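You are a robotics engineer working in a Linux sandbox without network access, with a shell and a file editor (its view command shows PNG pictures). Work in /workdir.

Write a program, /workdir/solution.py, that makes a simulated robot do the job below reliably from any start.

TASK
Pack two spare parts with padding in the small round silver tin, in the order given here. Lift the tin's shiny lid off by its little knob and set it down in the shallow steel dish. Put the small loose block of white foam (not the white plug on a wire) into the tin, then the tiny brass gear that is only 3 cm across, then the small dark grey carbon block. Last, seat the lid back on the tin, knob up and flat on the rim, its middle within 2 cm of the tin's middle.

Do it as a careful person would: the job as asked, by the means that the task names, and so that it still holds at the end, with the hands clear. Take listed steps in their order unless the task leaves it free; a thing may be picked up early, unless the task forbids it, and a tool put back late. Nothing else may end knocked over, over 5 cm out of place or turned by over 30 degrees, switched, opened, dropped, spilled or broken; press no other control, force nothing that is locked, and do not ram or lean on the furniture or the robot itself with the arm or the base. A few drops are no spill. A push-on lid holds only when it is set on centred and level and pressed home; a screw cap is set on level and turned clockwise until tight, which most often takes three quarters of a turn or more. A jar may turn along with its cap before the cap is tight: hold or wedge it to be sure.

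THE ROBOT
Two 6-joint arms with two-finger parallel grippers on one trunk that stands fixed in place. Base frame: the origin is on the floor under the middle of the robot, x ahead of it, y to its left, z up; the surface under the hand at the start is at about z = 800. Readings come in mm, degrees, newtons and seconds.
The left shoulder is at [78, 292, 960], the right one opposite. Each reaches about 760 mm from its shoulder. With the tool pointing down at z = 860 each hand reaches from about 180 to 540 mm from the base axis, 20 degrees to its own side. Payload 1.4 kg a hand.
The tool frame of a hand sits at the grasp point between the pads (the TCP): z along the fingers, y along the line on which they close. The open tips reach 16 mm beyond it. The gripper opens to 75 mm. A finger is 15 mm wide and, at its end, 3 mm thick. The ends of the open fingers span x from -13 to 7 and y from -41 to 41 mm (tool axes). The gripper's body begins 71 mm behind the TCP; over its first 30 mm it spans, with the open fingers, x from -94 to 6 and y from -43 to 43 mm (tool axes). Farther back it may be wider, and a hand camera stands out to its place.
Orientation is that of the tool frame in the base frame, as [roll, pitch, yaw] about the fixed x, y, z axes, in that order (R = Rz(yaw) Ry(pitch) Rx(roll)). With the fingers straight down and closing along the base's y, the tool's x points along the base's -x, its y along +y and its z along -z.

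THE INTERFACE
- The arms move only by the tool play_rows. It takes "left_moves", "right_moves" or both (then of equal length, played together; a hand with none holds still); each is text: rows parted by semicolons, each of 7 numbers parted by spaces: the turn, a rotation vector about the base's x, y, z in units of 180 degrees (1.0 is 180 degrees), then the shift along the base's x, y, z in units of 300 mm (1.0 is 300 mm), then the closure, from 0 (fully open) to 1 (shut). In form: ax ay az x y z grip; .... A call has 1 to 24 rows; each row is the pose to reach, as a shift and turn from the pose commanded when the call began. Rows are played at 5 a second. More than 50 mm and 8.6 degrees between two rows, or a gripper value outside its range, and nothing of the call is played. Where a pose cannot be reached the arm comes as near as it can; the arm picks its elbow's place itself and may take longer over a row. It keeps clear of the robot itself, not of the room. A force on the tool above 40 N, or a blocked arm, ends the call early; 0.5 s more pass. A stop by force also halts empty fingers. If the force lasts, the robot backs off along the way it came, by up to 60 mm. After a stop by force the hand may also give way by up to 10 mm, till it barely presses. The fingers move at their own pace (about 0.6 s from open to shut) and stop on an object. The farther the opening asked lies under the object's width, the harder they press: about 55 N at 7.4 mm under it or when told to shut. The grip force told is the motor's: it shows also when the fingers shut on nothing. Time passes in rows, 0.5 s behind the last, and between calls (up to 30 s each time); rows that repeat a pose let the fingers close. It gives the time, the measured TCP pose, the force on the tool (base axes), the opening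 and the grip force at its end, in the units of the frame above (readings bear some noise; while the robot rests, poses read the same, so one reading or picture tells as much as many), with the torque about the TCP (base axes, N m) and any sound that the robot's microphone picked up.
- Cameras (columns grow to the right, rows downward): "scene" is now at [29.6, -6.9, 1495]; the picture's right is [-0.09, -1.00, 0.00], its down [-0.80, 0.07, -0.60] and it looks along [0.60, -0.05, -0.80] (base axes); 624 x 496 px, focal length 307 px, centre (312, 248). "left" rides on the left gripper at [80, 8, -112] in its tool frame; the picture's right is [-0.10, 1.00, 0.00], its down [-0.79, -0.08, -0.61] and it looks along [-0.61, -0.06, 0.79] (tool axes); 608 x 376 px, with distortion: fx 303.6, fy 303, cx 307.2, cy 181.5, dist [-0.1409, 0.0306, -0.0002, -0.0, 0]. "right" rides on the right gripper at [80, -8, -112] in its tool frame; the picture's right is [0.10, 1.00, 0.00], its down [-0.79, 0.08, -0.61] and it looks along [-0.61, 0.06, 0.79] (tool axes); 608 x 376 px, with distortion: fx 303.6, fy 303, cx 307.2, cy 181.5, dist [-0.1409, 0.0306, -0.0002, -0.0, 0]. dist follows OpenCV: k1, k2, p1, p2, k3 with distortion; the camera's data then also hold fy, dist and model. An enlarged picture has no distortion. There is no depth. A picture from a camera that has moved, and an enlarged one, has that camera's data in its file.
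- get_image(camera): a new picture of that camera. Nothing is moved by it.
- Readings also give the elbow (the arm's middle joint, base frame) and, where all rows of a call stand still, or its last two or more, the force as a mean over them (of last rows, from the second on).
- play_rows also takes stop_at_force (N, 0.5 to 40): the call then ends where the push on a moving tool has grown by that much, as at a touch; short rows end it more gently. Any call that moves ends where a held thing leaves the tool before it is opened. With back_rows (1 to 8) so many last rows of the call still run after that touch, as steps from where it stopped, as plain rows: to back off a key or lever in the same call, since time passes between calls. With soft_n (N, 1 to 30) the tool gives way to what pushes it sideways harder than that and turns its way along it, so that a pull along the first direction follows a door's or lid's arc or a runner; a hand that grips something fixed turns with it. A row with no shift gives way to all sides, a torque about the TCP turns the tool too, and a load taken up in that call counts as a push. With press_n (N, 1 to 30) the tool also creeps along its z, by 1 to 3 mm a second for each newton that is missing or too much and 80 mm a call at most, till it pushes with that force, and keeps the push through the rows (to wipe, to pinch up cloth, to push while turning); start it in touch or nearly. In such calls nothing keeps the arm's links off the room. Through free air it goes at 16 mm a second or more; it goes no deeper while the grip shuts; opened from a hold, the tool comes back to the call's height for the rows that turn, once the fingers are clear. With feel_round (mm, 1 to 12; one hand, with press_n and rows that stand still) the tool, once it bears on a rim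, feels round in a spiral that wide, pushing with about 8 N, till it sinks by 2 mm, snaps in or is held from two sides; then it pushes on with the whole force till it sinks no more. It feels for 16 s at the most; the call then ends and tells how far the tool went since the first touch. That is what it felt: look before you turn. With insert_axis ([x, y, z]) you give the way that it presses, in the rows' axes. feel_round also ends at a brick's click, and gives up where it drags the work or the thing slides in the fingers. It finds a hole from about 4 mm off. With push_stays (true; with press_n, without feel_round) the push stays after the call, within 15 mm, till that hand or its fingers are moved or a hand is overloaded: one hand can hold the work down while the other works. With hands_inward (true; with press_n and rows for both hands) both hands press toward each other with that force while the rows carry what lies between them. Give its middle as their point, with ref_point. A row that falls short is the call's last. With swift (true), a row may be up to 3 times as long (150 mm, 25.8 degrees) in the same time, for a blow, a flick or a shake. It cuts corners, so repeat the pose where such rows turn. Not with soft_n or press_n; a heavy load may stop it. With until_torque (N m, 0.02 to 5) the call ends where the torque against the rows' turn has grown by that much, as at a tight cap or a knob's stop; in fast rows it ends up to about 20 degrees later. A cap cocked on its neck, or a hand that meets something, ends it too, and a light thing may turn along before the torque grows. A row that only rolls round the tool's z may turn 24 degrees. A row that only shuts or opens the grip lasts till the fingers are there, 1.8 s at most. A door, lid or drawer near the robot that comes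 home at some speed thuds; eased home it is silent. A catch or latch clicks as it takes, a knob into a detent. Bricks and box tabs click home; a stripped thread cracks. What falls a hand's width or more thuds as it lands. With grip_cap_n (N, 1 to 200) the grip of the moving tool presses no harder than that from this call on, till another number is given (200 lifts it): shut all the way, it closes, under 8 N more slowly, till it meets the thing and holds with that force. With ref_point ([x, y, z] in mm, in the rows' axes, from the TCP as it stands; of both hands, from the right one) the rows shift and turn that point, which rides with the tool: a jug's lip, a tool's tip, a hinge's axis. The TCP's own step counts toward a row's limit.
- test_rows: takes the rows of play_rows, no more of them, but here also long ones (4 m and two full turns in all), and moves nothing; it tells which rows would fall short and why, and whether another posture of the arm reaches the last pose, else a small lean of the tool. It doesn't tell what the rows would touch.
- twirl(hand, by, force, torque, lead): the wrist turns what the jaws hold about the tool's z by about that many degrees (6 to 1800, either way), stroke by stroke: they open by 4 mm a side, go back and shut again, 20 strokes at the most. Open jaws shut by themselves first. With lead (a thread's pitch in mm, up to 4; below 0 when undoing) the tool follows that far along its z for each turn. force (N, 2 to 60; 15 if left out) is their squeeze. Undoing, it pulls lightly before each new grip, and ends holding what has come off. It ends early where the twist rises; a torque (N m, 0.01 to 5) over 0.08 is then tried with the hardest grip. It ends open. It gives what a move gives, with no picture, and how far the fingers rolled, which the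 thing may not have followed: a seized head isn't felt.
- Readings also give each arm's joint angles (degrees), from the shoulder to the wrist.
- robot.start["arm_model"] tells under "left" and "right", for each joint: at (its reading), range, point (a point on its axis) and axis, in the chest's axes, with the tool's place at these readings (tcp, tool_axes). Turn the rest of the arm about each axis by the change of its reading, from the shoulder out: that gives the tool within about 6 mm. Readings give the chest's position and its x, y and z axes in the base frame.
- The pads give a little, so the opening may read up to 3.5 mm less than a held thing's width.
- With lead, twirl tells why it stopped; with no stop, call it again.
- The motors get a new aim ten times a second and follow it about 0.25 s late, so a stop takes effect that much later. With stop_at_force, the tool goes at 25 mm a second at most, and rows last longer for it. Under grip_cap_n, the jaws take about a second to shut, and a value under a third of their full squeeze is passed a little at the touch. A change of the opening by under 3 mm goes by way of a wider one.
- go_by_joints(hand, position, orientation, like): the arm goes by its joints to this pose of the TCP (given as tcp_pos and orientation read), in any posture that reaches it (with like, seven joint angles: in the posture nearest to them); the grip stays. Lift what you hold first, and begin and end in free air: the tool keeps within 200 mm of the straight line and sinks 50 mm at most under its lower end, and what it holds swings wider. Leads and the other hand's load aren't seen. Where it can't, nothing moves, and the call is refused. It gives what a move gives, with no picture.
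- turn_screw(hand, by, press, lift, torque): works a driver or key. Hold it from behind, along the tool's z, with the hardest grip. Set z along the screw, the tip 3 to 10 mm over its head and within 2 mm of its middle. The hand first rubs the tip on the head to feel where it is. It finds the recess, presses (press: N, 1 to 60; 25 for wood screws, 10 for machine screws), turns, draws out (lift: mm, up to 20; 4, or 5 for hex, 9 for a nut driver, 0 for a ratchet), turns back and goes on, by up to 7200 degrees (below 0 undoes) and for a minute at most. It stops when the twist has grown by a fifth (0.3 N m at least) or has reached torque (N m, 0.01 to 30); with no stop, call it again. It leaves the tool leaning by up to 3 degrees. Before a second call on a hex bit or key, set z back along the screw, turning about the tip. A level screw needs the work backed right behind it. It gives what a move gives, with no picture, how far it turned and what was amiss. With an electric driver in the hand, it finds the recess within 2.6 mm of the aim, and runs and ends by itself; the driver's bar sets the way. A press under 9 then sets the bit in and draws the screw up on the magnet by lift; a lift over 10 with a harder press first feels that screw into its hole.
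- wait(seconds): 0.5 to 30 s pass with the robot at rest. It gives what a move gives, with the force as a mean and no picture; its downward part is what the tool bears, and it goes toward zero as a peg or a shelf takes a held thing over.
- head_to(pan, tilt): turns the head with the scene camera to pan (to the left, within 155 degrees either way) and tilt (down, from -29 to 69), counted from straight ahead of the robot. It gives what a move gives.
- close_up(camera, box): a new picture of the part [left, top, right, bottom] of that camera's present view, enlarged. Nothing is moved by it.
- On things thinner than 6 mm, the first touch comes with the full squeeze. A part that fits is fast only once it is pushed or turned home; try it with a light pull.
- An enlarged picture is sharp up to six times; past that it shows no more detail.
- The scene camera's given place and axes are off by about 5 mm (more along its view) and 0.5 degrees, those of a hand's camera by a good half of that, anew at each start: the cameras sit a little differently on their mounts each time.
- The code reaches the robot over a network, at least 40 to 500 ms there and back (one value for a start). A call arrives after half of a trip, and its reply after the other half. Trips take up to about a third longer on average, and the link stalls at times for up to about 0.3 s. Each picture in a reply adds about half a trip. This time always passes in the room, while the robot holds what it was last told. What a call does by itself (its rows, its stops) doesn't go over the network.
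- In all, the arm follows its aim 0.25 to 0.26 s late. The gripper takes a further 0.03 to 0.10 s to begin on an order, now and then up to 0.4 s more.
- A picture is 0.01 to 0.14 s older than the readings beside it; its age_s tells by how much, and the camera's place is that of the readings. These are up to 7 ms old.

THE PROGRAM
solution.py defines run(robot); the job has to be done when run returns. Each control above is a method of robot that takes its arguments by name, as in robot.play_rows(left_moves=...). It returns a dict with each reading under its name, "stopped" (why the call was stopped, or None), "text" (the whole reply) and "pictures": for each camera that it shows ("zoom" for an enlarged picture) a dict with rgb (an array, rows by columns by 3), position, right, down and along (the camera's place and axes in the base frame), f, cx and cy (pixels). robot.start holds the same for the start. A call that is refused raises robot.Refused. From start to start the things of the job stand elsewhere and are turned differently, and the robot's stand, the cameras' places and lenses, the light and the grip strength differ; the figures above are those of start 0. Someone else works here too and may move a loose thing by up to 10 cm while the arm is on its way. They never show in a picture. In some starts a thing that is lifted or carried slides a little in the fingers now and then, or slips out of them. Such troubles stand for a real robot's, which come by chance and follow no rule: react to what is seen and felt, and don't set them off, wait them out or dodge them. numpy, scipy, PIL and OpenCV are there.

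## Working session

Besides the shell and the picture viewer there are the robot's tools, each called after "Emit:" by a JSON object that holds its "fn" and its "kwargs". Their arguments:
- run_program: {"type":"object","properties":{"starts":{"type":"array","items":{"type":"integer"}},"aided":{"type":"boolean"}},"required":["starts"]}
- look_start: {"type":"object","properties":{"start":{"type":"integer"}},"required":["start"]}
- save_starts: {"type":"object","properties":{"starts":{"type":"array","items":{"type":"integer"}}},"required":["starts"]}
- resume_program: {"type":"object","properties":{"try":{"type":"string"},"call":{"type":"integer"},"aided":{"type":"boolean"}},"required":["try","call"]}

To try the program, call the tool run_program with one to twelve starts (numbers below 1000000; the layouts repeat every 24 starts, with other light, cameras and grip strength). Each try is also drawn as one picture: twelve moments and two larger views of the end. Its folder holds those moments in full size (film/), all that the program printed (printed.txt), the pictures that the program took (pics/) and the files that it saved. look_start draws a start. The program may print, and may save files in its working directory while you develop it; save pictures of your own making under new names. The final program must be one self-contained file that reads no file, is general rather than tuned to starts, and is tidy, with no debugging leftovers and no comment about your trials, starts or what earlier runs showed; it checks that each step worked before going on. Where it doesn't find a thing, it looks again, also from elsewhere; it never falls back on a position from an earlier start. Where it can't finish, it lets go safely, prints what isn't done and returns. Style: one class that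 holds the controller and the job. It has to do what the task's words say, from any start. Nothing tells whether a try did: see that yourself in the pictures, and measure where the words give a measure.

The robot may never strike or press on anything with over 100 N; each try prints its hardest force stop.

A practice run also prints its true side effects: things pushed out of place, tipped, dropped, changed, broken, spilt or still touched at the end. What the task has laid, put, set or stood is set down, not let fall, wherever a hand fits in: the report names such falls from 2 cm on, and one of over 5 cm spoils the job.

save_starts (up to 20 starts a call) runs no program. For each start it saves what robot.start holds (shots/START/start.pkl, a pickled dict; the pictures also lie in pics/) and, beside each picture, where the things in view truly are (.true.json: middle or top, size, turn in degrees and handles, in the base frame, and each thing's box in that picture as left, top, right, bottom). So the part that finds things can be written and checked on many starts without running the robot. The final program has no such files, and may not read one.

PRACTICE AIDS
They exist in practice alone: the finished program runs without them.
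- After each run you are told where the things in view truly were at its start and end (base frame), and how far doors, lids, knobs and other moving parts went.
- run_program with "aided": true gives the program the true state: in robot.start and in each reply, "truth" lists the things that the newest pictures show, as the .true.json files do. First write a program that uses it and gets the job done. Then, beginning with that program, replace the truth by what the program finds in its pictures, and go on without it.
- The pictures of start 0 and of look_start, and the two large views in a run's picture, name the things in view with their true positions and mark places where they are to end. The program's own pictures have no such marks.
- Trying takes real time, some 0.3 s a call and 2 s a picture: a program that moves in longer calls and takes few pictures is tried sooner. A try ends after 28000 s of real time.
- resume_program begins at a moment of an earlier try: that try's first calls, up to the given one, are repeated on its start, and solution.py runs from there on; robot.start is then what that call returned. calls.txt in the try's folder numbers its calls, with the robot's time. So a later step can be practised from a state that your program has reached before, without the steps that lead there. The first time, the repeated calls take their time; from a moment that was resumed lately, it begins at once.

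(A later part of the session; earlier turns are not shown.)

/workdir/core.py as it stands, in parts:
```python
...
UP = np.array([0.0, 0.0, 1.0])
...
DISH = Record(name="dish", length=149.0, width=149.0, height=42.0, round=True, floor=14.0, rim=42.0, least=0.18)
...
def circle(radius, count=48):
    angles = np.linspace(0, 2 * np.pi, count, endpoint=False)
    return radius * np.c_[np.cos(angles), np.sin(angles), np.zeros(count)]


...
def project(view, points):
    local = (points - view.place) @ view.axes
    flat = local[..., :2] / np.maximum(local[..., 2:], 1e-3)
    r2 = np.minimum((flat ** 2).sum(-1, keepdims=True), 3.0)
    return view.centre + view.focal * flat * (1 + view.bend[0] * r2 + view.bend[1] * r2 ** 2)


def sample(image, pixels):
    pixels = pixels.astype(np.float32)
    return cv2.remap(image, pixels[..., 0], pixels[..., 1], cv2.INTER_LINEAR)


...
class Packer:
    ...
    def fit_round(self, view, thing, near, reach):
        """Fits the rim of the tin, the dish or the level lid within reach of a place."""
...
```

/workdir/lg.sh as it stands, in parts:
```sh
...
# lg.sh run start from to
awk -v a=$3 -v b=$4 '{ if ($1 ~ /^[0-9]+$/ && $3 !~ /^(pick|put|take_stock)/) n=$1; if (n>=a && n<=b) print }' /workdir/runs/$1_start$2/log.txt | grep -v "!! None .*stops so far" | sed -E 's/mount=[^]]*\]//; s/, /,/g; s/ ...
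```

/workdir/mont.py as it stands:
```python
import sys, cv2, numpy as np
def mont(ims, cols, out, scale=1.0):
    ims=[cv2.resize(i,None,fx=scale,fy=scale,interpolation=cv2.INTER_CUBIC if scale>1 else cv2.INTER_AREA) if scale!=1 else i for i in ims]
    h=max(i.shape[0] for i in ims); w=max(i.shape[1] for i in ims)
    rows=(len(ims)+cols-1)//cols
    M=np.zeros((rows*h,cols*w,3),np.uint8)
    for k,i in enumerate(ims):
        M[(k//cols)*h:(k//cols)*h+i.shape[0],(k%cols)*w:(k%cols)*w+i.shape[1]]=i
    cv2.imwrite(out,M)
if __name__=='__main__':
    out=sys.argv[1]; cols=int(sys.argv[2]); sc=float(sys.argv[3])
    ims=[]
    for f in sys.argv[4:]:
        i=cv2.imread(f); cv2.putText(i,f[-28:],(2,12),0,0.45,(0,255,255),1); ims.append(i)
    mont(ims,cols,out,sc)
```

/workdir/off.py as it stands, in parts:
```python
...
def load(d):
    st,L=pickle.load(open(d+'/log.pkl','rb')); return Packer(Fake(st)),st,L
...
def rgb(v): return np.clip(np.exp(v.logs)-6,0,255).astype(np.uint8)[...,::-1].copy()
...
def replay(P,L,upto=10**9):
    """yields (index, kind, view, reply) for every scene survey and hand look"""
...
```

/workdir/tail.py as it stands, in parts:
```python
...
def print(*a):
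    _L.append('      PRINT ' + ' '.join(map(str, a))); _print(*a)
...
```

Emit:
{"fn": "run_program", "kwargs": {"starts": [152,153,154,155,156,157,158,159,160,161,162,163]}}

```text
start 152: the program ran to its end; ended at 368 s after 168 calls; force stops 0; side effects: none; picture: runs/034_start152/film.png
truly, at the start (base frame, mm): plug middle [360.0, -50.0, 853.0], turned 180.0 degrees; steel parts dish middle [500.0, -80.0, 821.0], turned 180.0 degrees; foam piece middle [325.0, -189.0, 809.0]; dross tin middle [360.0, -50.0, 820.0], turned 180.0 degrees; brass pinion middle [333.0, 82.0, 806.0], turned 86.0 degrees; carbon brush middle [440.0, 43.0, 804.0], turned 5.0 degrees; output shaft middle [346.0, -262.0, 850.0], turned to -0.0 degrees (shut -2.0, open 2.0); worm gearbox middle [366.0, -319.0, 859.0], turned -164.0 degrees; output shaft middle [519.0, -196.0, 850.0], turned to -0.0 degrees (shut -2.0, open 2.0); worm gearbox middle [525.0, -257.0, 859.0], turned -178.0 degrees; worm gearbox middle [491.0, -383.0, 859.0], turned -162.0 degrees; shaft sleeve middle [594.0, 297.0, 820.0], turned -71.0 degrees; white connector middle [576.0, -182.0, 808.0], turned -108.0 degrees; shaft sleeve middle [595.0, 362.0, 820.0], turned -93.0 degrees; worm gearbox middle [363.0, -504.0, 859.0], turned -80.0 degrees; output shaft middle [364.0, -507.0, 850.0], turned to 0.0 degrees (shut -2.0, open 2.0)
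truly, at the end (base frame, mm): plug middle [363.0, -56.0, 853.0], turned -178.0 degrees; steel parts dish middle [500.0, -80.0, 821.0], turned 180.0 degrees; foam piece middle [354.0, -69.0, 813.0]; dross tin middle [362.0, -56.0, 820.0], turned 179.0 degrees; brass pinion middle [371.0, -52.0, 810.0], turned 59.0 degrees; carbon brush middle [364.0, -60.0, 824.0], turned -90.0 degrees; worm gearbox middle [366.0, -319.0, 859.0], turned -164.0 degrees; output shaft middle [346.0, -262.0, 850.0], turned to -0.0 degrees (shut -2.0, open 2.0); worm gearbox middle [363.0, -504.0, 859.0], turned -80.0 degrees; output shaft middle [468.0, -326.0, 850.0], turned to -0.0 degrees (shut -2.0, open 2.0); output shaft middle [364.0, -507.0, 850.0], turned to 0.0 degrees (shut -2.0, open 2.0); worm gearbox middle [491.0, -383.0, 859.0], turned -162.0 degrees; output shaft middle [282.0, -561.0, 850.0], turned to -0.0 degrees (shut -2.0, open 2.0); worm gearbox middle [525.0, -257.0, 859.0], turned -178.0 degrees; output shaft middle [519.0, -196.0, 850.0], turned to -0.0 degrees (shut -2.0, open 2.0); worm gearbox middle [271.0, -621.0, 859.0], turned 166.0 degrees
truly, parts that move: output shaft turns from -2 (shut) to 2 (open) degrees: -0 at the start, -0 to -0 on the way, -0 at the end; output shaft turns from -2 (shut) to 2 (open) degrees: -0 at the start, -0 to -0 on the way, -0 at the end; output shaft turns from -2 (shut) to 2 (open) degrees: 0 at the start, 0 to 0 on the way, 0 at the end; output shaft turns from -2 (shut) to 2 (open) degrees: -0 at the start, -0 to -0 on the way, -0 at the end; output shaft turns from -2 (shut) to 2 (open) degrees: -0 at the start, -0 to -0 on the way, -0 at the end; output shaft turns from -2 (shut) to 2 (open) degrees: -0 at the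 start, -0 to -0 on the way, -0 at the end
Setback: the lid slipped out of the fingers.
The foam, the gear and the carbon block are in the tin, and the lid is on.

start 153: the program ran to its end; ended at 344 s after 166 calls; force stops 0; side effects: none; picture: runs/034_start153/film.png
truly, at the start (base frame, mm): plug middle [410.0, 0.0, 853.0], turned 180.0 degrees; steel parts dish middle [550.0, -30.0, 821.0], turned 180.0 degrees; foam piece middle [375.0, -139.0, 809.0]; dross tin middle [410.0, 0.0, 820.0], turned 180.0 degrees; brass pinion middle [410.0, 67.0, 806.0], turned 92.0 degrees; carbon brush middle [471.0, 228.0, 804.0], turned 51.0 degrees; output shaft middle [396.0, -212.0, 850.0], turned to -0.0 degrees (shut -2.0, open 2.0); worm gearbox middle [416.0, -269.0, 859.0], turned -164.0 degrees; output shaft middle [518.0, -276.0, 850.0], turned to -0.0 degrees (shut -2.0, open 2.0); output shaft middle [569.0, -146.0, 850.0], turned to -0.0 degrees (shut -2.0, open 2.0); worm gearbox middle [575.0, -207.0, 859.0], turned -178.0 degrees; worm gearbox middle [541.0, -333.0, 859.0], turned -162.0 degrees; worm gearbox middle [413.0, -454.0, 859.0], turned -80.0 degrees; output shaft middle [414.0, -457.0, 850.0], turned to 0.0 degrees (shut -2.0, open 2.0); white connector middle [626.0, -132.0, 808.0], turned -108.0 degrees; output shaft middle [332.0, -511.0, 850.0], turned to -0.0 degrees (shut -2.0, open 2.0)
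truly, at the end (base frame, mm): plug middle [409.0, -1.0, 853.0], turned -178.0 degrees; steel parts dish middle [550.0, -30.0, 821.0], turned 180.0 degrees; foam piece middle [420.0, 13.0, 813.0]; dross tin middle [410.0, 0.0, 820.0], turned 180.0 degrees; brass pinion middle [404.0, -5.0, 810.0], turned -171.0 degrees; carbon brush middle [411.0, 2.0, 824.0], turned 49.0 degrees; worm gearbox middle [416.0, -269.0, 859.0], turned -164.0 degrees; worm gearbox middle [413.0, -454.0, 859.0], turned -80.0 degrees; output shaft middle [332.0, -511.0, 850.0], turned to -0.0 degrees (shut -2.0, open 2.0); output shaft middle [414.0, -457.0, 850.0], turned to 0.0 degrees (shut -2.0, open 2.0); output shaft middle [396.0, -212.0, 850.0], turned to -0.0 degrees (shut -2.0, open 2.0); worm gearbox middle [321.0, -571.0, 859.0], turned 166.0 degrees; output shaft middle [518.0, -276.0, 850.0], turned to -0.0 degrees (shut -2.0, open 2.0); worm gearbox middle [541.0, -333.0, 859.0], turned -162.0 degrees; gear motor middle [444.0, -577.0, 922.0], turned -172.0 degrees; worm gearbox middle [575.0, -207.0, 859.0], turned -178.0 degrees
truly, parts that move: output shaft turns from -2 (shut) to 2 (open) degrees: -0 at the start, -0 to -0 on the way, -0 at the end; output shaft turns from -2 (shut) to 2 (open) degrees: -0 at the start, -0 to -0 on the way, -0 at the end; output shaft turns from -2 (shut) to 2 (open) degrees: -0 at the start, -0 to -0 on the way, -0 at the end; output shaft turns from -2 (shut) to 2 (open) degrees: 0 at the start, 0 to 0 on the way, 0 at the end; output shaft turns from -2 (shut) to 2 (open) degrees: -0 at the start, -0 to -0 on the way, -0 at the end; output shaft turns from -2 (shut) to 2 (open) degrees: -0 at the start, -0 to -0 on the way, -0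 at the end; output shaft turns from -2 (shut) to 2 (open) degrees: -0 at the start, -0 to -0 on the way, -0 at the end
The foam, the gear and the carbon block are in the tin, and the lid is on.

start 154: the program ran to its end; ended at 360 s after 164 calls; force stops 0; side effects: none; picture: runs/034_start154/film.png
truly, at the start (base frame, mm): plug middle [410.0, -50.0, 853.0], turned 180.0 degrees; steel parts dish middle [537.0, -52.0, 821.0], turned -92.0 degrees; foam piece middle [375.0, -189.0, 809.0]; dross tin middle [410.0, -50.0, 820.0], turned 180.0 degrees; brass pinion middle [311.0, 87.0, 806.0], turned -11.0 degrees; carbon brush middle [440.0, 170.0, 804.0], turned 28.0 degrees; output shaft middle [396.0, -262.0, 850.0], turned to -0.0 degrees (shut -2.0, open 2.0); worm gearbox middle [416.0, -319.0, 859.0], turned -164.0 degrees; output shaft middle [569.0, -196.0, 850.0], turned to -0.0 degrees (shut -2.0, open 2.0); output shaft middle [518.0, -326.0, 850.0], turned to -0.0 degrees (shut -2.0, open 2.0); worm gearbox middle [575.0, -257.0, 859.0], turned -178.0 degrees; white connector middle [626.0, -182.0, 808.0], turned -108.0 degrees; worm gearbox middle [541.0, -383.0, 859.0], turned -162.0 degrees
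truly, at the end (base frame, mm): plug middle [409.0, -52.0, 853.0], turned -180.0 degrees; steel parts dish middle [537.0, -52.0, 821.0], turned -92.0 degrees; foam piece middle [421.0, -38.0, 813.0]; dross tin middle [410.0, -50.0, 820.0], turned -180.0 degrees; brass pinion middle [403.0, -57.0, 810.0], turned 3.0 degrees; carbon brush middle [411.0, -49.0, 824.0], turned 30.0 degrees; worm gearbox middle [416.0, -319.0, 859.0], turned -164.0 degrees; output shaft middle [396.0, -262.0, 850.0], turned to -0.0 degrees (shut -2.0, open 2.0); worm gearbox middle [413.0, -504.0, 859.0], turned -80.0 degrees; output shaft middle [414.0, -507.0, 850.0], turned to 0.0 degrees (shut -2.0, open 2.0); output shaft middle [332.0, -561.0, 850.0], turned to -0.0 degrees (shut -2.0, open 2.0); output shaft middle [518.0, -326.0, 850.0], turned to -0.0 degrees (shut -2.0, open 2.0); worm gearbox middle [541.0, -383.0, 859.0], turned -162.0 degrees; worm gearbox middle [321.0, -621.0, 859.0], turned 166.0 degrees; worm gearbox middle [575.0, -257.0, 859.0], turned -178.0 degrees; output shaft middle [569.0, -196.0, 850.0], turned to -0.0 degrees (shut -2.0, open 2.0)
truly, parts that move: output shaft turns from -2 (shut) to 2 (open) degrees: -0 at the start, -0 to -0 on the way, -0 at the end; output shaft turns from -2 (shut) to 2 (open) degrees: -0 at the start, -0 to -0 on the way, -0 at the end; output shaft turns from -2 (shut) to 2 (open) degrees: -0 at the start, -0 to -0 on the way, -0 at the end; output shaft turns from -2 (shut) to 2 (open) degrees: 0 at the start, 0 to 0 on the way, 0 at the end; output shaft turns from -2 (shut) to 2 (open) degrees: -0 at the start, -0 to -0 on the way, -0 at the end; output shaft turns from -2 (shut) to 2 (open) degrees: -0 at the start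, -0 to -0 on the way, -0 at the end
The foam, the gear and the carbon block are in the tin, and the lid is on.

start 155: the program ran to its end; ended at 362 s after 170 calls; force stops 0; side effects: none; picture: runs/034_start155/film.png
truly, at the start (base frame, mm): plug middle [410.0, -50.0, 853.0], turned 180.0 degrees; steel parts dish middle [550.0, -80.0, 821.0], turned 180.0 degrees; foam piece middle [375.0, -189.0, 809.0]; dross tin middle [410.0, -50.0, 820.0], turned 180.0 degrees; brass pinion middle [344.0, -61.0, 806.0], turned 33.0 degrees; carbon brush middle [505.0, 49.0, 804.0], turned -174.0 degrees; output shaft middle [396.0, -262.0, 850.0], turned to -0.0 degrees (shut -2.0, open 2.0); worm gearbox middle [416.0, -319.0, 859.0], turned -164.0 degrees; output shaft middle [518.0, -326.0, 850.0], turned to -0.0 degrees (shut -2.0, open 2.0); output shaft middle [569.0, -196.0, 850.0], turned to -0.0 degrees (shut -2.0, open 2.0); worm gearbox middle [575.0, -257.0, 859.0], turned -178.0 degrees; worm gearbox middle [541.0, -383.0, 859.0], turned -162.0 degrees; worm gearbox middle [413.0, -504.0, 859.0], turned -80.0 degrees; output shaft middle [414.0, -507.0, 850.0], turned to 0.0 degrees (shut -2.0, open 2.0); output shaft middle [332.0, -561.0, 850.0], turned to -0.0 degrees (shut -2.0, open 2.0); white connector middle [626.0, -182.0, 808.0], turned -108.0 degrees
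truly, at the end (base frame, mm): plug middle [409.0, -50.0, 853.0], turned 180.0 degrees; steel parts dish middle [550.0, -80.0, 821.0], turned 180.0 degrees; foam piece middle [421.0, -37.0, 813.0]; dross tin middle [411.0, -49.0, 820.0], turned 180.0 degrees; brass pinion middle [404.0, -54.0, 810.0], turned 74.0 degrees; carbon brush middle [409.0, -51.0, 824.0], turned -146.0 degrees; worm gearbox middle [416.0, -319.0, 859.0], turned -164.0 degrees; output shaft middle [396.0, -262.0, 850.0], turned to -0.0 degrees (shut -2.0, open 2.0); worm gearbox middle [413.0, -504.0, 859.0], turned -80.0 degrees; output shaft middle [414.0, -507.0, 850.0], turned to 0.0 degrees (shut -2.0, open 2.0); output shaft middle [332.0, -561.0, 850.0], turned to -0.0 degrees (shut -2.0, open 2.0); output shaft middle [518.0, -326.0, 850.0], turned to -0.0 degrees (shut -2.0, open 2.0); worm gearbox middle [541.0, -383.0, 859.0], turned -162.0 degrees; worm gearbox middle [321.0, -621.0, 859.0], turned 166.0 degrees; worm gearbox middle [575.0, -257.0, 859.0], turned -178.0 degrees; output shaft middle [569.0, -196.0, 850.0], turned to -0.0 degrees (shut -2.0, open 2.0)
truly, parts that move: output shaft turns from -2 (shut) to 2 (open) degrees: -0 at the start, -0 to -0 on the way, -0 at the end; output shaft turns from -2 (shut) to 2 (open) degrees: -0 at the start, -0 to -0 on the way, -0 at the end; output shaft turns from -2 (shut) to 2 (open) degrees: -0 at the start, -0 to -0 on the way, -0 at the end; output shaft turns from -2 (shut) to 2 (open) degrees: 0 at the start, 0 to 0 on the way, 0 at the end; output shaft turns from -2 (shut) to 2 (open) degrees: -0 at the start, -0 to -0 on the way, -0 at the end; output shaft turns from -2 (shut) to 2 (open) degrees: -0 at the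 start, -0 to -0 on the way, -0 at the end; output shaft turns from -2 (shut) to 2 (open) degrees: -0 at the start, -0 to -0 on the way, -0 at the end
The foam, the gear and the carbon block are in the tin, and the lid is on.

start 156: the program ran to its end; ended at 396 s after 182 calls; force stops 0; side effects: none; picture: runs/034_start156/film.png
truly, at the start (base frame, mm): plug middle [410.0, -50.0, 853.0], turned 180.0 degrees; steel parts dish middle [550.0, -80.0, 821.0], turned 180.0 degrees; foam piece middle [375.0, -189.0, 809.0]; dross tin middle [410.0, -50.0, 820.0], turned 180.0 degrees; brass pinion middle [475.0, 145.0, 806.0], turned -22.0 degrees; carbon brush middle [393.0, 142.0, 804.0], turned 109.0 degrees; output shaft middle [396.0, -262.0, 850.0], turned to -0.0 degrees (shut -2.0, open 2.0); worm gearbox middle [416.0, -319.0, 859.0], turned -164.0 degrees; output shaft middle [569.0, -196.0, 850.0], turned to -0.0 degrees (shut -2.0, open 2.0); output shaft middle [518.0, -326.0, 850.0], turned to -0.0 degrees (shut -2.0, open 2.0); worm gearbox middle [575.0, -257.0, 859.0], turned -178.0 degrees; worm gearbox middle [541.0, -383.0, 859.0], turned -162.0 degrees; white connector middle [626.0, -182.0, 808.0], turned -108.0 degrees; worm gearbox middle [413.0, -504.0, 859.0], turned -80.0 degrees; output shaft middle [414.0, -507.0, 850.0], turned to 0.0 degrees (shut -2.0, open 2.0)
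truly, at the end (base frame, mm): plug middle [408.0, -51.0, 853.0], turned -179.0 degrees; steel parts dish middle [550.0, -80.0, 821.0], turned 180.0 degrees; foam piece middle [396.0, -60.0, 813.0]; dross tin middle [410.0, -50.0, 820.0], turned 180.0 degrees; brass pinion middle [414.0, -46.0, 810.0], turned 28.0 degrees; carbon brush middle [412.0, -53.0, 823.0], turned -150.0 degrees; worm gearbox middle [416.0, -319.0, 859.0], turned -164.0 degrees; output shaft middle [396.0, -262.0, 850.0], turned to -0.0 degrees (shut -2.0, open 2.0); worm gearbox middle [413.0, -504.0, 859.0], turned -80.0 degrees; output shaft middle [414.0, -507.0, 850.0], turned to 0.0 degrees (shut -2.0, open 2.0); output shaft middle [332.0, -561.0, 850.0], turned to -0.0 degrees (shut -2.0, open 2.0); output shaft middle [518.0, -326.0, 850.0], turned to -0.0 degrees (shut -2.0, open 2.0); worm gearbox middle [541.0, -383.0, 859.0], turned -162.0 degrees; worm gearbox middle [321.0, -621.0, 859.0], turned 166.0 degrees; worm gearbox middle [575.0, -257.0, 859.0], turned -178.0 degrees; output shaft middle [569.0, -196.0, 850.0], turned to -0.0 degrees (shut -2.0, open 2.0)
truly, parts that move: output shaft turns from -2 (shut) to 2 (open) degrees: -0 at the start, -0 to -0 on the way, -0 at the end; output shaft turns from -2 (shut) to 2 (open) degrees: -0 at the start, -0 to -0 on the way, -0 at the end; output shaft turns from -2 (shut) to 2 (open) degrees: -0 at the start, -0 to -0 on the way, -0 at the end; output shaft turns from -2 (shut) to 2 (open) degrees: 0 at the start, 0 to 0 on the way, 0 at the end; output shaft turns from -2 (shut) to 2 (open) degrees: -0 at the start, -0 to -0 on the way, -0 at the end; output shaft turns from -2 (shut) to 2 (open) degrees: -0 at the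 start, -0 to -0 on the way, -0 at the end
Setback: the dish is no longer where it was seen.
The foam, the gear and the carbon block are in the tin, and the lid is on.

start 157: the program ran to its end; ended at 373 s after 167 calls; force stops 0; side effects: none; picture: runs/034_start157/film.png
truly, at the start (base frame, mm): plug middle [360.0, 50.0, 853.0], turned -180.0 degrees; steel parts dish middle [500.0, 20.0, 821.0], turned 180.0 degrees; foam piece middle [325.0, -89.0, 809.0]; dross tin middle [360.0, 50.0, 820.0], turned -180.0 degrees; brass pinion middle [287.0, 225.0, 806.0], turned -135.0 degrees; carbon brush middle [447.0, 266.0, 804.0], turned -87.0 degrees; output shaft middle [364.0, -407.0, 850.0], turned to 0.0 degrees (shut -2.0, open 2.0); worm gearbox middle [363.0, -403.0, 859.0], turned -80.0 degrees; gear motor middle [395.0, -526.0, 922.0], turned -172.0 degrees; worm gearbox middle [491.0, -283.0, 859.0], turned -162.0 degrees; gear motor middle [512.0, -594.0, 922.0], turned -175.0 degrees; output shaft middle [282.0, -461.0, 850.0], turned to -0.0 degrees (shut -2.0, open 2.0); worm gearbox middle [271.0, -521.0, 859.0], turned 166.0 degrees; output shaft middle [469.0, -226.0, 850.0], turned to -0.0 degrees (shut -2.0, open 2.0); worm gearbox middle [636.0, -264.0, 859.0], turned -156.0 degrees; worm gearbox middle [367.0, -219.0, 859.0], turned -164.0 degrees
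truly, at the end (base frame, mm): plug middle [357.0, 53.0, 853.0], turned 179.0 degrees; steel parts dish middle [500.0, 20.0, 821.0], turned 180.0 degrees; foam piece middle [349.0, 37.0, 813.0]; dross tin middle [359.0, 51.0, 820.0], turned 179.0 degrees; brass pinion middle [362.0, 57.0, 810.0], turned -82.0 degrees; carbon brush middle [360.0, 49.0, 824.0], turned -130.0 degrees; worm gearbox middle [363.0, -403.0, 859.0], turned -80.0 degrees; output shaft middle [364.0, -407.0, 850.0], turned to 0.0 degrees (shut -2.0, open 2.0); output shaft middle [282.0, -461.0, 850.0], turned to -0.0 degrees (shut -2.0, open 2.0); worm gearbox middle [367.0, -219.0, 859.0], turned -164.0 degrees; worm gearbox middle [271.0, -521.0, 859.0], turned 166.0 degrees; output shaft middle [346.0, -162.0, 850.0], turned to -0.0 degrees (shut -2.0, open 2.0); gear motor middle [395.0, -526.0, 922.0], turned -172.0 degrees; worm gearbox middle [491.0, -283.0, 859.0], turned -162.0 degrees; output shaft middle [469.0, -226.0, 850.0], turned to -0.0 degrees (shut -2.0, open 2.0); worm gearbox middle [525.0, -157.0, 859.0], turned -178.0 degrees
truly, parts that move: output shaft turns from -2 (shut) to 2 (open) degrees: 0 at the start, 0 to 0 on the way, 0 at the end; output shaft turns from -2 (shut) to 2 (open) degrees: -0 at the start, -0 to -0 on the way, -0 at the end; output shaft turns from -2 (shut) to 2 (open) degrees: -0 at the start, -0 to -0 on the way, -0 at the end; output shaft turns from -2 (shut) to 2 (open) degrees: -0 at the start, -0 to -0 on the way, -0 at the end; output shaft turns from -2 (shut) to 2 (open) degrees: -0 at the start, -0 to -0 on the way, -0 at the end; output shaft turns from -2 (shut) to 2 (open) degrees: -0 at the start, -0 to -0 on the way, -0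 at the end; output shaft turns from -2 (shut) to 2 (open) degrees: -0 at the start, -0 to -0 on the way, -0 at the end
The foam, the gear and the carbon block are in the tin, and the lid is on.

start 158: the program ran to its end; ended at 373 s after 174 calls; force stops 0; side effects: none; picture: runs/034_start158/film.png
truly, at the start (base frame, mm): plug middle [410.0, 0.0, 853.0], turned 180.0 degrees; steel parts dish middle [544.0, 6.0, 821.0], turned 7.0 degrees; foam piece middle [375.0, -139.0, 809.0]; dross tin middle [410.0, 0.0, 820.0], turned 180.0 degrees; brass pinion middle [352.0, 131.0, 806.0], turned 87.0 degrees; carbon brush middle [553.0, 194.0, 804.0], turned -130.0 degrees; output shaft middle [396.0, -212.0, 850.0], turned to -0.0 degrees (shut -2.0, open 2.0); worm gearbox middle [416.0, -269.0, 859.0], turned -164.0 degrees; output shaft middle [518.0, -276.0, 850.0], turned to -0.0 degrees (shut -2.0, open 2.0); output shaft middle [569.0, -146.0, 850.0], turned to -0.0 degrees (shut -2.0, open 2.0); worm gearbox middle [575.0, -207.0, 859.0], turned -178.0 degrees; worm gearbox middle [541.0, -333.0, 859.0], turned -162.0 degrees; worm gearbox middle [413.0, -454.0, 859.0], turned -80.0 degrees; output shaft middle [414.0, -457.0, 850.0], turned to 0.0 degrees (shut -2.0, open 2.0); white connector middle [626.0, -132.0, 808.0], turned -108.0 degrees; shaft sleeve middle [644.0, 347.0, 820.0], turned -71.0 degrees
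truly, at the end (base frame, mm): plug middle [409.0, 3.0, 853.0], turned 180.0 degrees; steel parts dish middle [544.0, 6.0, 821.0], turned 7.0 degrees; foam piece middle [421.0, 15.0, 813.0]; dross tin middle [411.0, 1.0, 820.0], turned 180.0 degrees; brass pinion middle [409.0, -4.0, 810.0], turned 66.0 degrees; carbon brush middle [404.0, -1.0, 822.0], turned -148.0 degrees; worm gearbox middle [416.0, -269.0, 859.0], turned -164.0 degrees; worm gearbox middle [413.0, -454.0, 859.0], turned -80.0 degrees; output shaft middle [332.0, -511.0, 850.0], turned to -0.0 degrees (shut -2.0, open 2.0); output shaft middle [414.0, -457.0, 850.0], turned to 0.0 degrees (shut -2.0, open 2.0); output shaft middle [396.0, -212.0, 850.0], turned to -0.0 degrees (shut -2.0, open 2.0); worm gearbox middle [321.0, -571.0, 859.0], turned 166.0 degrees; output shaft middle [518.0, -276.0, 850.0], turned to -0.0 degrees (shut -2.0, open 2.0); worm gearbox middle [541.0, -333.0, 859.0], turned -162.0 degrees; gear motor middle [444.0, -577.0, 922.0], turned -172.0 degrees; worm gearbox middle [575.0, -207.0, 859.0], turned -178.0 degrees
truly, parts that move: output shaft turns from -2 (shut) to 2 (open) degrees: -0 at the start, -0 to -0 on the way, -0 at the end; output shaft turns from -2 (shut) to 2 (open) degrees: -0 at the start, -0 to -0 on the way, -0 at the end; output shaft turns from -2 (shut) to 2 (open) degrees: -0 at the start, -0 to -0 on the way, -0 at the end; output shaft turns from -2 (shut) to 2 (open) degrees: 0 at the start, 0 to 0 on the way, 0 at the end; output shaft turns from -2 (shut) to 2 (open) degrees: -0 at the start, -0 to -0 on the way, -0 at the end; output shaft turns from -2 (shut) to 2 (open) degrees: -0 at the start, -0 to -0 on the way, -0 at the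 end; output shaft turns from -2 (shut) to 2 (open) degrees: -0 at the start, -0 to -0 on the way, -0 at the end; output shaft turns from -2 (shut) to 2 (open) degrees: -0 at the start, -0 to -0 on the way, -0 at the end
The foam, the gear and the carbon block are in the tin, and the lid is on.

start 159: the program ran to its end; ended at 375 s after 169 calls; force stops 0; side effects: none; picture: runs/034_start159/film.png
truly, at the start (base frame, mm): plug middle [410.0, -50.0, 853.0], turned 180.0 degrees; steel parts dish middle [552.0, -13.0, 821.0], turned 94.0 degrees; foam piece middle [375.0, -189.0, 809.0]; dross tin middle [410.0, -50.0, 820.0], turned 180.0 degrees; brass pinion middle [327.0, 161.0, 806.0], turned 166.0 degrees; carbon brush middle [492.0, 174.0, 804.0], turned 164.0 degrees; output shaft middle [396.0, -262.0, 850.0], turned to -0.0 degrees (shut -2.0, open 2.0); worm gearbox middle [416.0, -319.0, 859.0], turned -164.0 degrees; output shaft middle [569.0, -196.0, 850.0], turned to -0.0 degrees (shut -2.0, open 2.0); output shaft middle [518.0, -326.0, 850.0], turned to -0.0 degrees (shut -2.0, open 2.0); shaft sleeve middle [644.0, 297.0, 820.0], turned -71.0 degrees; worm gearbox middle [575.0, -257.0, 859.0], turned -178.0 degrees; shaft sleeve middle [645.0, 362.0, 820.0], turned -93.0 degrees; white connector middle [626.0, -182.0, 808.0], turned -108.0 degrees; worm gearbox middle [541.0, -383.0, 859.0], turned -162.0 degrees; worm wheel middle [630.0, 510.0, 814.0], turned 180.0 degrees
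truly, at the end (base frame, mm): plug middle [409.0, -50.0, 853.0], turned -178.0 degrees; steel parts dish middle [552.0, -13.0, 821.0], turned 94.0 degrees; foam piece middle [398.0, -63.0, 813.0]; dross tin middle [411.0, -50.0, 820.0], turned -179.0 degrees; brass pinion middle [415.0, -47.0, 810.0], turned 125.0 degrees; carbon brush middle [413.0, -52.0, 823.0], turned -151.0 degrees; worm gearbox middle [416.0, -319.0, 859.0], turned -164.0 degrees; output shaft middle [396.0, -262.0, 850.0], turned to -0.0 degrees (shut -2.0, open 2.0); worm gearbox middle [413.0, -504.0, 859.0], turned -80.0 degrees; output shaft middle [414.0, -507.0, 850.0], turned to 0.0 degrees (shut -2.0, open 2.0); output shaft middle [332.0, -561.0, 850.0], turned to -0.0 degrees (shut -2.0, open 2.0); output shaft middle [518.0, -326.0, 850.0], turned to -0.0 degrees (shut -2.0, open 2.0); worm gearbox middle [541.0, -383.0, 859.0], turned -162.0 degrees; worm gearbox middle [321.0, -621.0, 859.0], turned 166.0 degrees; worm gearbox middle [575.0, -257.0, 859.0], turned -178.0 degrees; output shaft middle [569.0, -196.0, 850.0], turned to -0.0 degrees (shut -2.0, open 2.0)
truly, parts that move: output shaft turns from -2 (shut) to 2 (open) degrees: -0 at the start, -0 to -0 on the way, -0 at the end; output shaft turns from -2 (shut) to 2 (open) degrees: -0 at the start, -0 to -0 on the way, -0 at the end; output shaft turns from -2 (shut) to 2 (open) degrees: -0 at the start, -0 to -0 on the way, -0 at the end; output shaft turns from -2 (shut) to 2 (open) degrees: 0 at the start, 0 to 0 on the way, 0 at the end; output shaft turns from -2 (shut) to 2 (open) degrees: -0 at the start, -0 to -0 on the way, -0 at the end; output shaft turns from -2 (shut) to 2 (open) degrees: -0 at the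 start, -0 to -0 on the way, -0 at the end
The foam, the gear and the carbon block are in the tin, and the lid is on.

start 160: the program ran to its end; ended at 427 s after 205 calls; force stops 0; side effects: none; picture: runs/034_start160/film.png
truly, at the start (base frame, mm): plug middle [460.0, -50.0, 853.0], turned -180.0 degrees; steel parts dish middle [600.0, -80.0, 821.0], turned 180.0 degrees; foam piece middle [425.0, -189.0, 809.0]; dross tin middle [460.0, -50.0, 820.0], turned -180.0 degrees; brass pinion middle [514.0, 175.0, 806.0], turned -153.0 degrees; carbon brush middle [572.0, 109.0, 804.0], turned 177.0 degrees; output shaft middle [446.0, -262.0, 850.0], turned to -0.0 degrees (shut -2.0, open 2.0); worm gearbox middle [467.0, -319.0, 859.0], turned -164.0 degrees; output shaft middle [569.0, -326.0, 850.0], turned to -0.0 degrees (shut -2.0, open 2.0); worm gearbox middle [625.0, -257.0, 859.0], turned -178.0 degrees
truly, at the end (base frame, mm): plug middle [494.0, 40.0, 853.0], turned -176.0 degrees; steel parts dish middle [600.0, -80.0, 821.0], turned 180.0 degrees; foam piece middle [482.0, 49.0, 813.0]; dross tin middle [494.0, 37.0, 820.0], turned -179.0 degrees; brass pinion middle [498.0, 30.0, 810.0], turned 160.0 degrees; carbon brush middle [493.0, 39.0, 824.0], turned 118.0 degrees; output shaft middle [446.0, -262.0, 850.0], turned to -0.0 degrees (shut -2.0, open 2.0); worm gearbox middle [467.0, -319.0, 859.0], turned -164.0 degrees; worm gearbox middle [463.0, -503.0, 859.0], turned -80.0 degrees; output shaft middle [382.0, -561.0, 850.0], turned to -0.0 degrees (shut -2.0, open 2.0); output shaft middle [464.0, -507.0, 850.0], turned to 0.0 degrees (shut -2.0, open 2.0); output shaft middle [569.0, -326.0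, 850.0], turned to -0.0 degrees (shut -2.0, open 2.0); worm gearbox middle [371.0, -621.0, 859.0], turned 166.0 degrees; worm gearbox middle [591.0, -383.0, 859.0], turned -162.0 degrees; worm gearbox middle [625.0, -257.0, 859.0], turned -178.0 degrees; gear motor middle [495.0, -626.0, 922.0], turned -172.0 degrees
truly, parts that move: output shaft turns from -2 (shut) to 2 (open) degrees: -0 at the start, -0 to -0 on the way, -0 at the end; output shaft turns from -2 (shut) to 2 (open) degrees: -0 at the start, -0 to -0 on the way, -0 at the end; output shaft turns from -2 (shut) to 2 (open) degrees: 0 at the start, 0 to 0 on the way, 0 at the end; output shaft turns from -2 (shut) to 2 (open) degrees: -0 at the start, -0 to -0 on the way, -0 at the end; output shaft turns from -2 (shut) to 2 (open) degrees: -0 at the start, -0 to -0 on the way, -0 at the end; output shaft turns from -2 (shut) to 2 (open) degrees: -0 at the start, -0 to -0 on the way, -0 at the end; output shaft turns from -2 (shut) to 2 (open) degrees: -0 at the start, -0 to -0 on the way, -0 at the end
Setback: the tin is no longer where it was seen.
Setback: the brass gear slipped out of the fingers.
The foam, the gear and the carbon block are in the tin, and the lid is on.

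start 161: the program ran to its end; ended at 353 s after 169 calls; force stops 0; side effects: none; picture: runs/034_start161/film.png
truly, at the start (base frame, mm): plug middle [460.0, 0.0, 853.0], turned 180.0 degrees; steel parts dish middle [600.0, -30.0, 821.0], turned 180.0 degrees; foam piece middle [425.0, -139.0, 809.0]; dross tin middle [460.0, 0.0, 820.0], turned 180.0 degrees; brass pinion middle [442.0, 128.0, 806.0], turned 130.0 degrees; carbon brush middle [391.0, 48.0, 804.0], turned -96.0 degrees; output shaft middle [446.0, -212.0, 850.0], turned to -0.0 degrees (shut -2.0, open 2.0); worm gearbox middle [466.0, -269.0, 859.0], turned -164.0 degrees; output shaft middle [568.0, -276.0, 850.0], turned to -0.0 degrees (shut -2.0, open 2.0); output shaft middle [619.0, -146.0, 850.0], turned to -0.0 degrees (shut -2.0, open 2.0); worm gearbox middle [625.0, -207.0, 859.0], turned -178.0 degrees; worm gearbox middle [463.0, -454.0, 859.0], turned -80.0 degrees; output shaft middle [464.0, -457.0, 850.0], turned to 0.0 degrees (shut -2.0, open 2.0); worm gearbox middle [591.0, -333.0, 859.0], turned -162.0 degrees; output shaft middle [382.0, -511.0, 850.0], turned to -0.0 degrees (shut -2.0, open 2.0); shaft sleeve middle [694.0, 347.0, 820.0], turned -71.0 degrees
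truly, at the end (base frame, mm): plug middle [462.0, 0.0, 853.0], turned -163.0 degrees; steel parts dish middle [600.0, -30.0, 821.0], turned 180.0 degrees; foam piece middle [453.0, -14.0, 813.0]; dross tin middle [462.0, 0.0, 820.0], turned 178.0 degrees; brass pinion middle [463.0, 9.0, 810.0], turned -179.0 degrees; carbon brush middle [459.0, -1.0, 824.0], turned -140.0 degrees; worm gearbox middle [466.0, -269.0, 859.0], turned -164.0 degrees; output shaft middle [446.0, -212.0, 850.0], turned to -0.0 degrees (shut -2.0, open 2.0); output shaft middle [382.0, -511.0, 850.0], turned to -0.0 degrees (shut -2.0, open 2.0); worm gearbox middle [463.0, -454.0, 859.0], turned -80.0 degrees; output shaft middle [464.0, -457.0, 850.0], turned to 0.0 degrees (shut -2.0, open 2.0); worm gearbox middle [371.0, -571.0, 859.0], turned 166.0 degrees; output shaft middle [568.0, -276.0, 850.0], turned to -0.0 degrees (shut -2.0, open 2.0); worm gearbox middle [591.0, -333.0, 859.0], turned -162.0 degrees; gear motor middle [494.0, -577.0, 922.0], turned -172.0 degrees; worm gearbox middle [625.0, -207.0, 859.0], turned -178.0 degrees
truly, parts that move: output shaft turns from -2 (shut) to 2 (open) degrees: -0 at the start, -0 to -0 on the way, -0 at the end; output shaft turns from -2 (shut) to 2 (open) degrees: -0 at the start, -0 to -0 on the way, -0 at the end; output shaft turns from -2 (shut) to 2 (open) degrees: -0 at the start, -0 to -0 on the way, -0 at the end; output shaft turns from -2 (shut) to 2 (open) degrees: 0 at the start, 0 to 0 on the way, 0 at the end; output shaft turns from -2 (shut) to 2 (open) degrees: -0 at the start, -0 to -0 on the way, -0 at the end; output shaft turns from -2 (shut) to 2 (open) degrees: -0 at the start, -0 to -0 on the way, -0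 at the end; output shaft turns from -2 (shut) to 2 (open) degrees: -0 at the start, -0 to -0 on the way, -0 at the end
The foam, the gear and the carbon block are in the tin, and the lid is on.

start 162: the program ran to its end; ended at 402 s after 171 calls; force stops 0; side effects: none; picture: runs/034_start162/film.png
truly, at the start (base frame, mm): plug middle [460.0, -50.0, 853.0], turned 180.0 degrees; steel parts dish middle [582.0, -27.0, 821.0], turned -1.0 degrees; foam piece middle [425.0, -189.0, 809.0]; dross tin middle [460.0, -50.0, 820.0], turned 180.0 degrees; brass pinion middle [471.0, 159.0, 806.0], turned -117.0 degrees; carbon brush middle [526.0, 200.0, 804.0], turned 42.0 degrees; output shaft middle [446.0, -262.0, 850.0], turned to -0.0 degrees (shut -2.0, open 2.0); worm gearbox middle [466.0, -319.0, 859.0], turned -164.0 degrees; output shaft middle [568.0, -326.0, 850.0], turned to -0.0 degrees (shut -2.0, open 2.0); worm gearbox middle [625.0, -257.0, 859.0], turned -178.0 degrees
truly, at the end (base frame, mm): plug middle [465.0, -47.0, 853.0], turned 179.0 degrees; steel parts dish middle [582.0, -27.0, 821.0], turned -1.0 degrees; foam piece middle [469.0, -63.0, 813.0]; dross tin middle [460.0, -50.0, 820.0], turned -179.0 degrees; brass pinion middle [454.0, -45.0, 810.0], turned -155.0 degrees; carbon brush middle [460.0, -50.0, 824.0], turned -38.0 degrees; output shaft middle [446.0, -262.0, 850.0], turned to -0.0 degrees (shut -2.0, open 2.0); worm gearbox middle [466.0, -319.0, 859.0], turned -164.0 degrees; worm gearbox middle [463.0, -504.0, 859.0], turned -80.0 degrees; output shaft middle [382.0, -561.0, 850.0], turned to -0.0 degrees (shut -2.0, open 2.0); output shaft middle [464.0, -507.0, 850.0],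 turned to 0.0 degrees (shut -2.0, open 2.0); worm gearbox middle [371.0, -621.0, 859.0], turned 166.0 degrees; worm gearbox middle [591.0, -383.0, 859.0], turned -162.0 degrees; worm gearbox middle [625.0, -257.0, 859.0], turned -178.0 degrees; output shaft middle [619.0, -196.0, 850.0], turned to -0.0 degrees (shut -2.0, open 2.0); gear motor middle [494.0, -627.0, 922.0], turned -172.0 degrees
truly, parts that move: output shaft turns from -2 (shut) to 2 (open) degrees: -0 at the start, -0 to -0 on the way, -0 at the end; output shaft turns from -2 (shut) to 2 (open) degrees: -0 at the start, -0 to -0 on the way, -0 at the end; output shaft turns from -2 (shut) to 2 (open) degrees: 0 at the start, 0 to 0 on the way, 0 at the end; output shaft turns from -2 (shut) to 2 (open) degrees: -0 at the start, -0 to -0 on the way, -0 at the end; output shaft turns from -2 (shut) to 2 (open) degrees: -0 at the start, -0 to -0 on the way, -0 at the end; output shaft turns from -2 (shut) to 2 (open) degrees: -0 at the start, -0 to -0 on the way, -0 at the end; output shaft turns from -2 (shut) to 2 (open) degrees: -0 at the start, -0 to -0 on the way, -0 at the end
The foam, the gear and the carbon block are in the tin, and the lid is on.

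start 163: the program ran to its end; ended at 341 s after 166 calls; force stops 0; side effects: none; picture: runs/034_start163/film.png
truly, at the start (base frame, mm): plug middle [460.0, 0.0, 853.0], turned 180.0 degrees; steel parts dish middle [600.0, -30.0, 821.0], turned 180.0 degrees; foam piece middle [425.0, -139.0, 809.0]; dross tin middle [460.0, 0.0, 820.0], turned 180.0 degrees; brass pinion middle [541.0, 208.0, 806.0], turned -48.0 degrees; carbon brush middle [489.0, 96.0, 804.0], turned -50.0 degrees; output shaft middle [446.0, -212.0, 850.0], turned to -0.0 degrees (shut -2.0, open 2.0); worm gearbox middle [466.0, -269.0, 859.0], turned -164.0 degrees; output shaft middle [568.0, -276.0, 850.0], turned to -0.0 degrees (shut -2.0, open 2.0); output shaft middle [619.0, -146.0, 850.0], turned to -0.0 degrees (shut -2.0, open 2.0); worm gearbox middle [625.0, -207.0, 859.0], turned -178.0 degrees; worm gearbox middle [463.0, -454.0, 859.0], turned -80.0 degrees; output shaft middle [464.0, -457.0, 850.0], turned to 0.0 degrees (shut -2.0, open 2.0); worm gearbox middle [591.0, -333.0, 859.0], turned -162.0 degrees
truly, at the end (base frame, mm): plug middle [460.0, 1.0, 853.0], turned -164.0 degrees; steel parts dish middle [600.0, -30.0, 821.0], turned 180.0 degrees; foam piece middle [451.0, -14.0, 813.0]; dross tin middle [460.0, 0.0, 820.0], turned -180.0 degrees; brass pinion middle [463.0, 7.0, 810.0], turned -133.0 degrees; carbon brush middle [460.0, -5.0, 824.0], turned -80.0 degrees; worm gearbox middle [466.0, -269.0, 859.0], turned -164.0 degrees; output shaft middle [446.0, -212.0, 850.0], turned to -0.0 degrees (shut -2.0, open 2.0); output shaft middle [382.0, -511.0, 850.0], turned to -0.0 degrees (shut -2.0, open 2.0); worm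 gearbox middle [463.0, -454.0, 859.0], turned -80.0 degrees; output shaft middle [464.0, -457.0, 850.0], turned to 0.0 degrees (shut -2.0, open 2.0); worm gearbox middle [371.0, -571.0, 859.0], turned 166.0 degrees; output shaft middle [568.0, -276.0, 850.0], turned to -0.0 degrees (shut -2.0, open 2.0); worm gearbox middle [591.0, -333.0, 859.0], turned -162.0 degrees; gear motor middle [494.0, -577.0, 922.0], turned -172.0 degrees; worm gearbox middle [625.0, -207.0, 859.0], turned -178.0 degrees
truly, parts that move: output shaft turns from -2 (shut) to 2 (open) degrees: -0 at the start, -0 to -0 on the way, -0 at the end; output shaft turns from -2 (shut) to 2 (open) degrees: -0 at the start, -0 to -0 on the way, -0 at the end; output shaft turns from -2 (shut) to 2 (open) degrees: -0 at the start, -0 to -0 on the way, -0 at the end; output shaft turns from -2 (shut) to 2 (open) degrees: 0 at the start, 0 to 0 on the way, 0 at the end; output shaft turns from -2 (shut) to 2 (open) degrees: -0 at the start, -0 to -0 on the way, -0 at the end; output shaft turns from -2 (shut) to 2 (open) degrees: -0 at the start, -0 to -0 on the way, -0 at the end; output shaft turns from -2 (shut) to 2 (open) degrees: -0 at the start, -0 to -0 on the way, -0 at the end
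The foam, the gear and the carbon block are in the tin, and the lid is on.
```

```bash
cd /workdir && for s in 152 156 160; do echo == $s; grep -B7 -A2 "PRINT Setback" runs/034_start$s/log.txt | grep -v "!! None .*stops so far" | sed -E 's/mount=[^]]*\]//; s/, /,/g; s/\.0\b//g; s/ +/ /g' | cut -c1-200; done; grep -h lifts_tin runs/034_*/log.txt | awk '{print $NF}' | sort | uniq -c; grep "read_view" runs/034_start160/log.txt | sed -E 's/, /,/g; s/\.0\b//g; s/ +/ /g' | cut -c1-110
```

```text
== 152
 38 69 move(right,[359.9,-51.3,884.9],16) err=[-0.2,0.1,-1.6] op=19.4 ff=37.3 F=[-0.7,-0.5,-2.9]
 41 77 put(right,dish) -> EXC
 39 73 move(right,[499.2,-84.8,884.9]) err=[-4.2,2.3,0.2] op=19.4 ff=36.7 F=[-5.1,-1.4,-0.8]
 40 73 confirm(right,dish) -> [0.7,1,0] fit=[499.9,-83.8,800]0.00 score=0.22
 40 73 look(right) -> view(466,True) shift=[-3.5,-10,-2] twist=[0.43,2.2,1.62]
 41 77 move(right,[499.9,-83.8,872.9],12.00) -> EXC err=[1.77,0.27,0.07] op=0.2 ff=0 F=[-0.7,-0.2,0.1]
 !! stopped in row 3 (right hand): the held thing left the tool; the commanded pose is now the measured one []
 PRINT Setback: the lid slipped out of the fingers.
 50 85 take_stock(lid,dish)
 42 78 move(right,[501.7,-83.5,878],22.00) err=[3.9,0.8,3.8] op=0.2 ff=0 F=[-1.9,-1.4,-1.5]
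== 156
 36 66 move(right,[399.9,-50.3,855.7],6) err=[-0.78,-0.67,1] op=37.2 ff=0.1 F=[1.1,-0.5,1.8]
 37 68 set_opening(right,0) op=19.4 ff=37.2 F=[-1.4,-0.9,1.4]
 38 70 move(right,[398.7,-50.7,883.7],16) err=[1.07,-1.31,-2.22] op=19.4 ff=37.2 F=[1.4,0.4,-2.1]
 40 73 put(right,dish) -> EXC
 39 73 move(right,[532.5,-79.6,883.8]) err=[-1.26,-2.33,-0.26] op=19.4 ff=36.7 F=[-6.7,-2.1,-1.8]
 40 73 confirm(right,dish) -> EXC fit=[530.8,-81,800]0.00 score=-0.00
 40 73 look(right) -> view(332,True) shift=[-18,0,-5.4] twist=[-2.5,-0.43,2.57]
 PRINT Setback: the dish is no longer where it was seen.
 48 81 take_stock(lid,dish)
 41 78 move(right,[395.2,-143.2,975]) err=[1.7,1.9,4.3] op=19.4 ff=36.7 F=[4.2,1.3,0.7]
== 160
 63 131 set_opening(right,7.00) op=6.7 ff=4.2 F=[0,-0.1,0.1]
 !! stopped in row 2 (right hand): the held thing left the tool; the commanded pose is now the measured one []
 64 133 move(right,[416.2,-186.3,878.7],16) err=[-0.32,-1.59,-0.51] op=6.7 ff=3.6 F=[0.4,1,-1.7]
 66 140 put(right,tin) -> EXC
 65 140 move(right,[444.2,-38.4,881.9]) err=[2.52,0.41,1.92] op=6.7 ff=3.6 F=[-3.4,-3.8,-0.6]
 66 140 confirm(right,tin) -> EXC fit=[462.5,-48.3,800]0.00 score=-0.48
 66 140 look(right) -> view(498,True) shift=[-9.6,-0.6,-3.5] twist=[0.05,0.7,-0.15]
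 PRINT Setback: the tin is no longer where it was seen.
 74 148 take_stock(foam block,tin)
 67 144 move(right,[367.8,-94.5,975]) err=[-2,-1,-3.4] op=6.7 ff=4 F=[3.6,3.2,1.5]
--
101 229 move(left,[503,174,835.7],12.00) err=[-0.75,-0.7,0.24] op=47.1 ff=0 F=[-1.4,0.2,0.3]
102 229 confirm(left,brass gear) -> [0,0,0] fit=[503,174,800]0.00 score=0.84
102 229 look(left) -> view(273,True) shift=[-12.4,-0.9,-1.5] twist=[1.27,-0.34,-0.31]
103 232 move(left,[503,174,811.7],6) err=[0.43,-1.39,1.57] op=47.1 ff=0.1 F=[-1.3,-0.5,1.5]
104 235 set_opening(left,0) op=29 ff=22.1 F=[-0.8,-0.1,1]
105 237 move(left,[503.1,173.1,878],16) -> EXC err=[-4.1,0.5,-8.6] op=4.8 ff=0 F=[-6.5,2.3,-1]
 !! stopped in row 6 (left hand): the held thing left the tool; the commanded pose is now the measured one []
 PRINT Setback: the brass gear slipped out of the fingers.
114 244 take_stock(brass gear,tin)
106 238 move(left,[499,173.6,878],22.00) err=[-5.6,-0,-1.8] op=0.1 ff=26.2 F=[-2,0.7,-1.6]
     36 False
 26 35 read_view(view)dish[587,-77.7,800]0.47 tin[451.9,-48.2,800] lid[451.9,-48.2,840]0.41 foam[416.5,-187,80
 53 90 read_view(view)dish[587,-77.7,800]0.47 tin[449.8,-47.8,800]0.66 lid[586.3,-80.3,814]0.32 foam[416.5,-18
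 74 148 read_view(view)dish[587,-77.7,800]0.46 tin[484.4,37,800]0.56 lid[586.3,-80.3,814]0.33 bras[503,174,800
 95 187 read_view(view)dish[587,-77.7,800]0.46 tin[483.2,38.4,800]0.56 lid[586.3,-80.3,814]0.32 foam[477.9,52.
114 244 read_view(view)dish[587,-77.7,800]0.47 tin[483.2,38.4,800]0.56 lid[586.3,-80.3,814]0.32 foam[477.9,52.
142 310 read_view(view)dish[587,-77.7,800]0.47 tin[483.2,38.4,800]0.53 lid[586.3,-80.3,814]0.32 foam[477.9,52.
173 372 read_view(view)dish[587,-77.7,800]0.47 tin[483.5,38.3,800]0.51 lid[586.3,-80.3,814]0.32 foam[486.8,41.
205 426 read_view(view)dish[587,-77.7,800]0.47 tin[484.2,40.8,800]0.51 lid[485.9,40.5,840]0.41 marks=
```

```bash
cd /workdir && grep -h "confirm(.*dish)" runs/034_*/log.txt runs/025_*/log.txt | sed -E 's/.*confirm//; s/, /,/g; s/\.0\b//g; s/ +/ /g' | awk '{printf "%s  ", $NF}'; echo; grep "confirm(.*dish)\|read_view" runs/034_start156/log.txt | head -4 | sed -E 's/, /,/g; s/\.0\b//g; s/ +/ /g' | cut -c1-140; cat > t44.py <<'EOF'
from off import *
P,st,L=load('runs/034_start156'); ims=[]
for i,kind,v,r in replay(P,L,56):
    if kind!='scene' and P.arms[kind].load:
        im=rgb(v); at=P.seen['dish'].at; f=P.fit_round(v,DISH,at,12)
        for c,a in (((0,0,255),at),((0,255,255),f.at)):
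            for u in project(v,a+circle(74.5,36)+UP*42): cv2.circle(im,tuple(int(x) for x in u),1,c,-1)
        w=at+circle(70.5)+UP*42
        print(i,at,f.at,f.score,'bare',sample(v.bench,project(v,w[None])).mean())
        ims.append(im)
cv2.imwrite('v/b.png',np.hstack(ims))
EOF
python3 t44.py
```

```text
score=0.22  score=0.35  score=0.18  score=0.26  score=-0.00  score=0.02  score=0.24  score=0.19  score=0.24  score=0.14  score=0.16  score=0.20  score=0.24  score=0.13  score=0.19  score=0.28  score=0.27  score=0.20  score=0.19  score=0.20  score=0.22  score=0.26  score=0.24  score=0.22  score=0.19  
 26 38 read_view(view)dish[533.6,-79.1,800]0.22 tin[399.9,-51.5,800] lid[399.9,-51.5,840]0.30 foam[364,-186,800]0.81 bras[462,138,800]0.83 c
 40 73 confirm(right,dish) -> EXC fit=[530.8,-81,800]0.00 score=-0.00
 48 81 read_view(view)dish[533.7,-79.1,800]0.22 tin[397.8,-51.2,800]0.37 foam[364,-186,800]0.82 bras[462,138,800]0.83 carb[383.5,128,800]0.6
 51 94 confirm(right,dish) -> [0,0,0] fit=[534.4,-82.6,800]0.00 score=0.02
39 [533.6 -79.1 800. ] [530.8 -81.  800. ] -0.0016795397 bare 0.2298991
50 [533.7 -79.1 800. ] [534.4 -82.6 800. ] 0.02136001 bare 0.24314372
```

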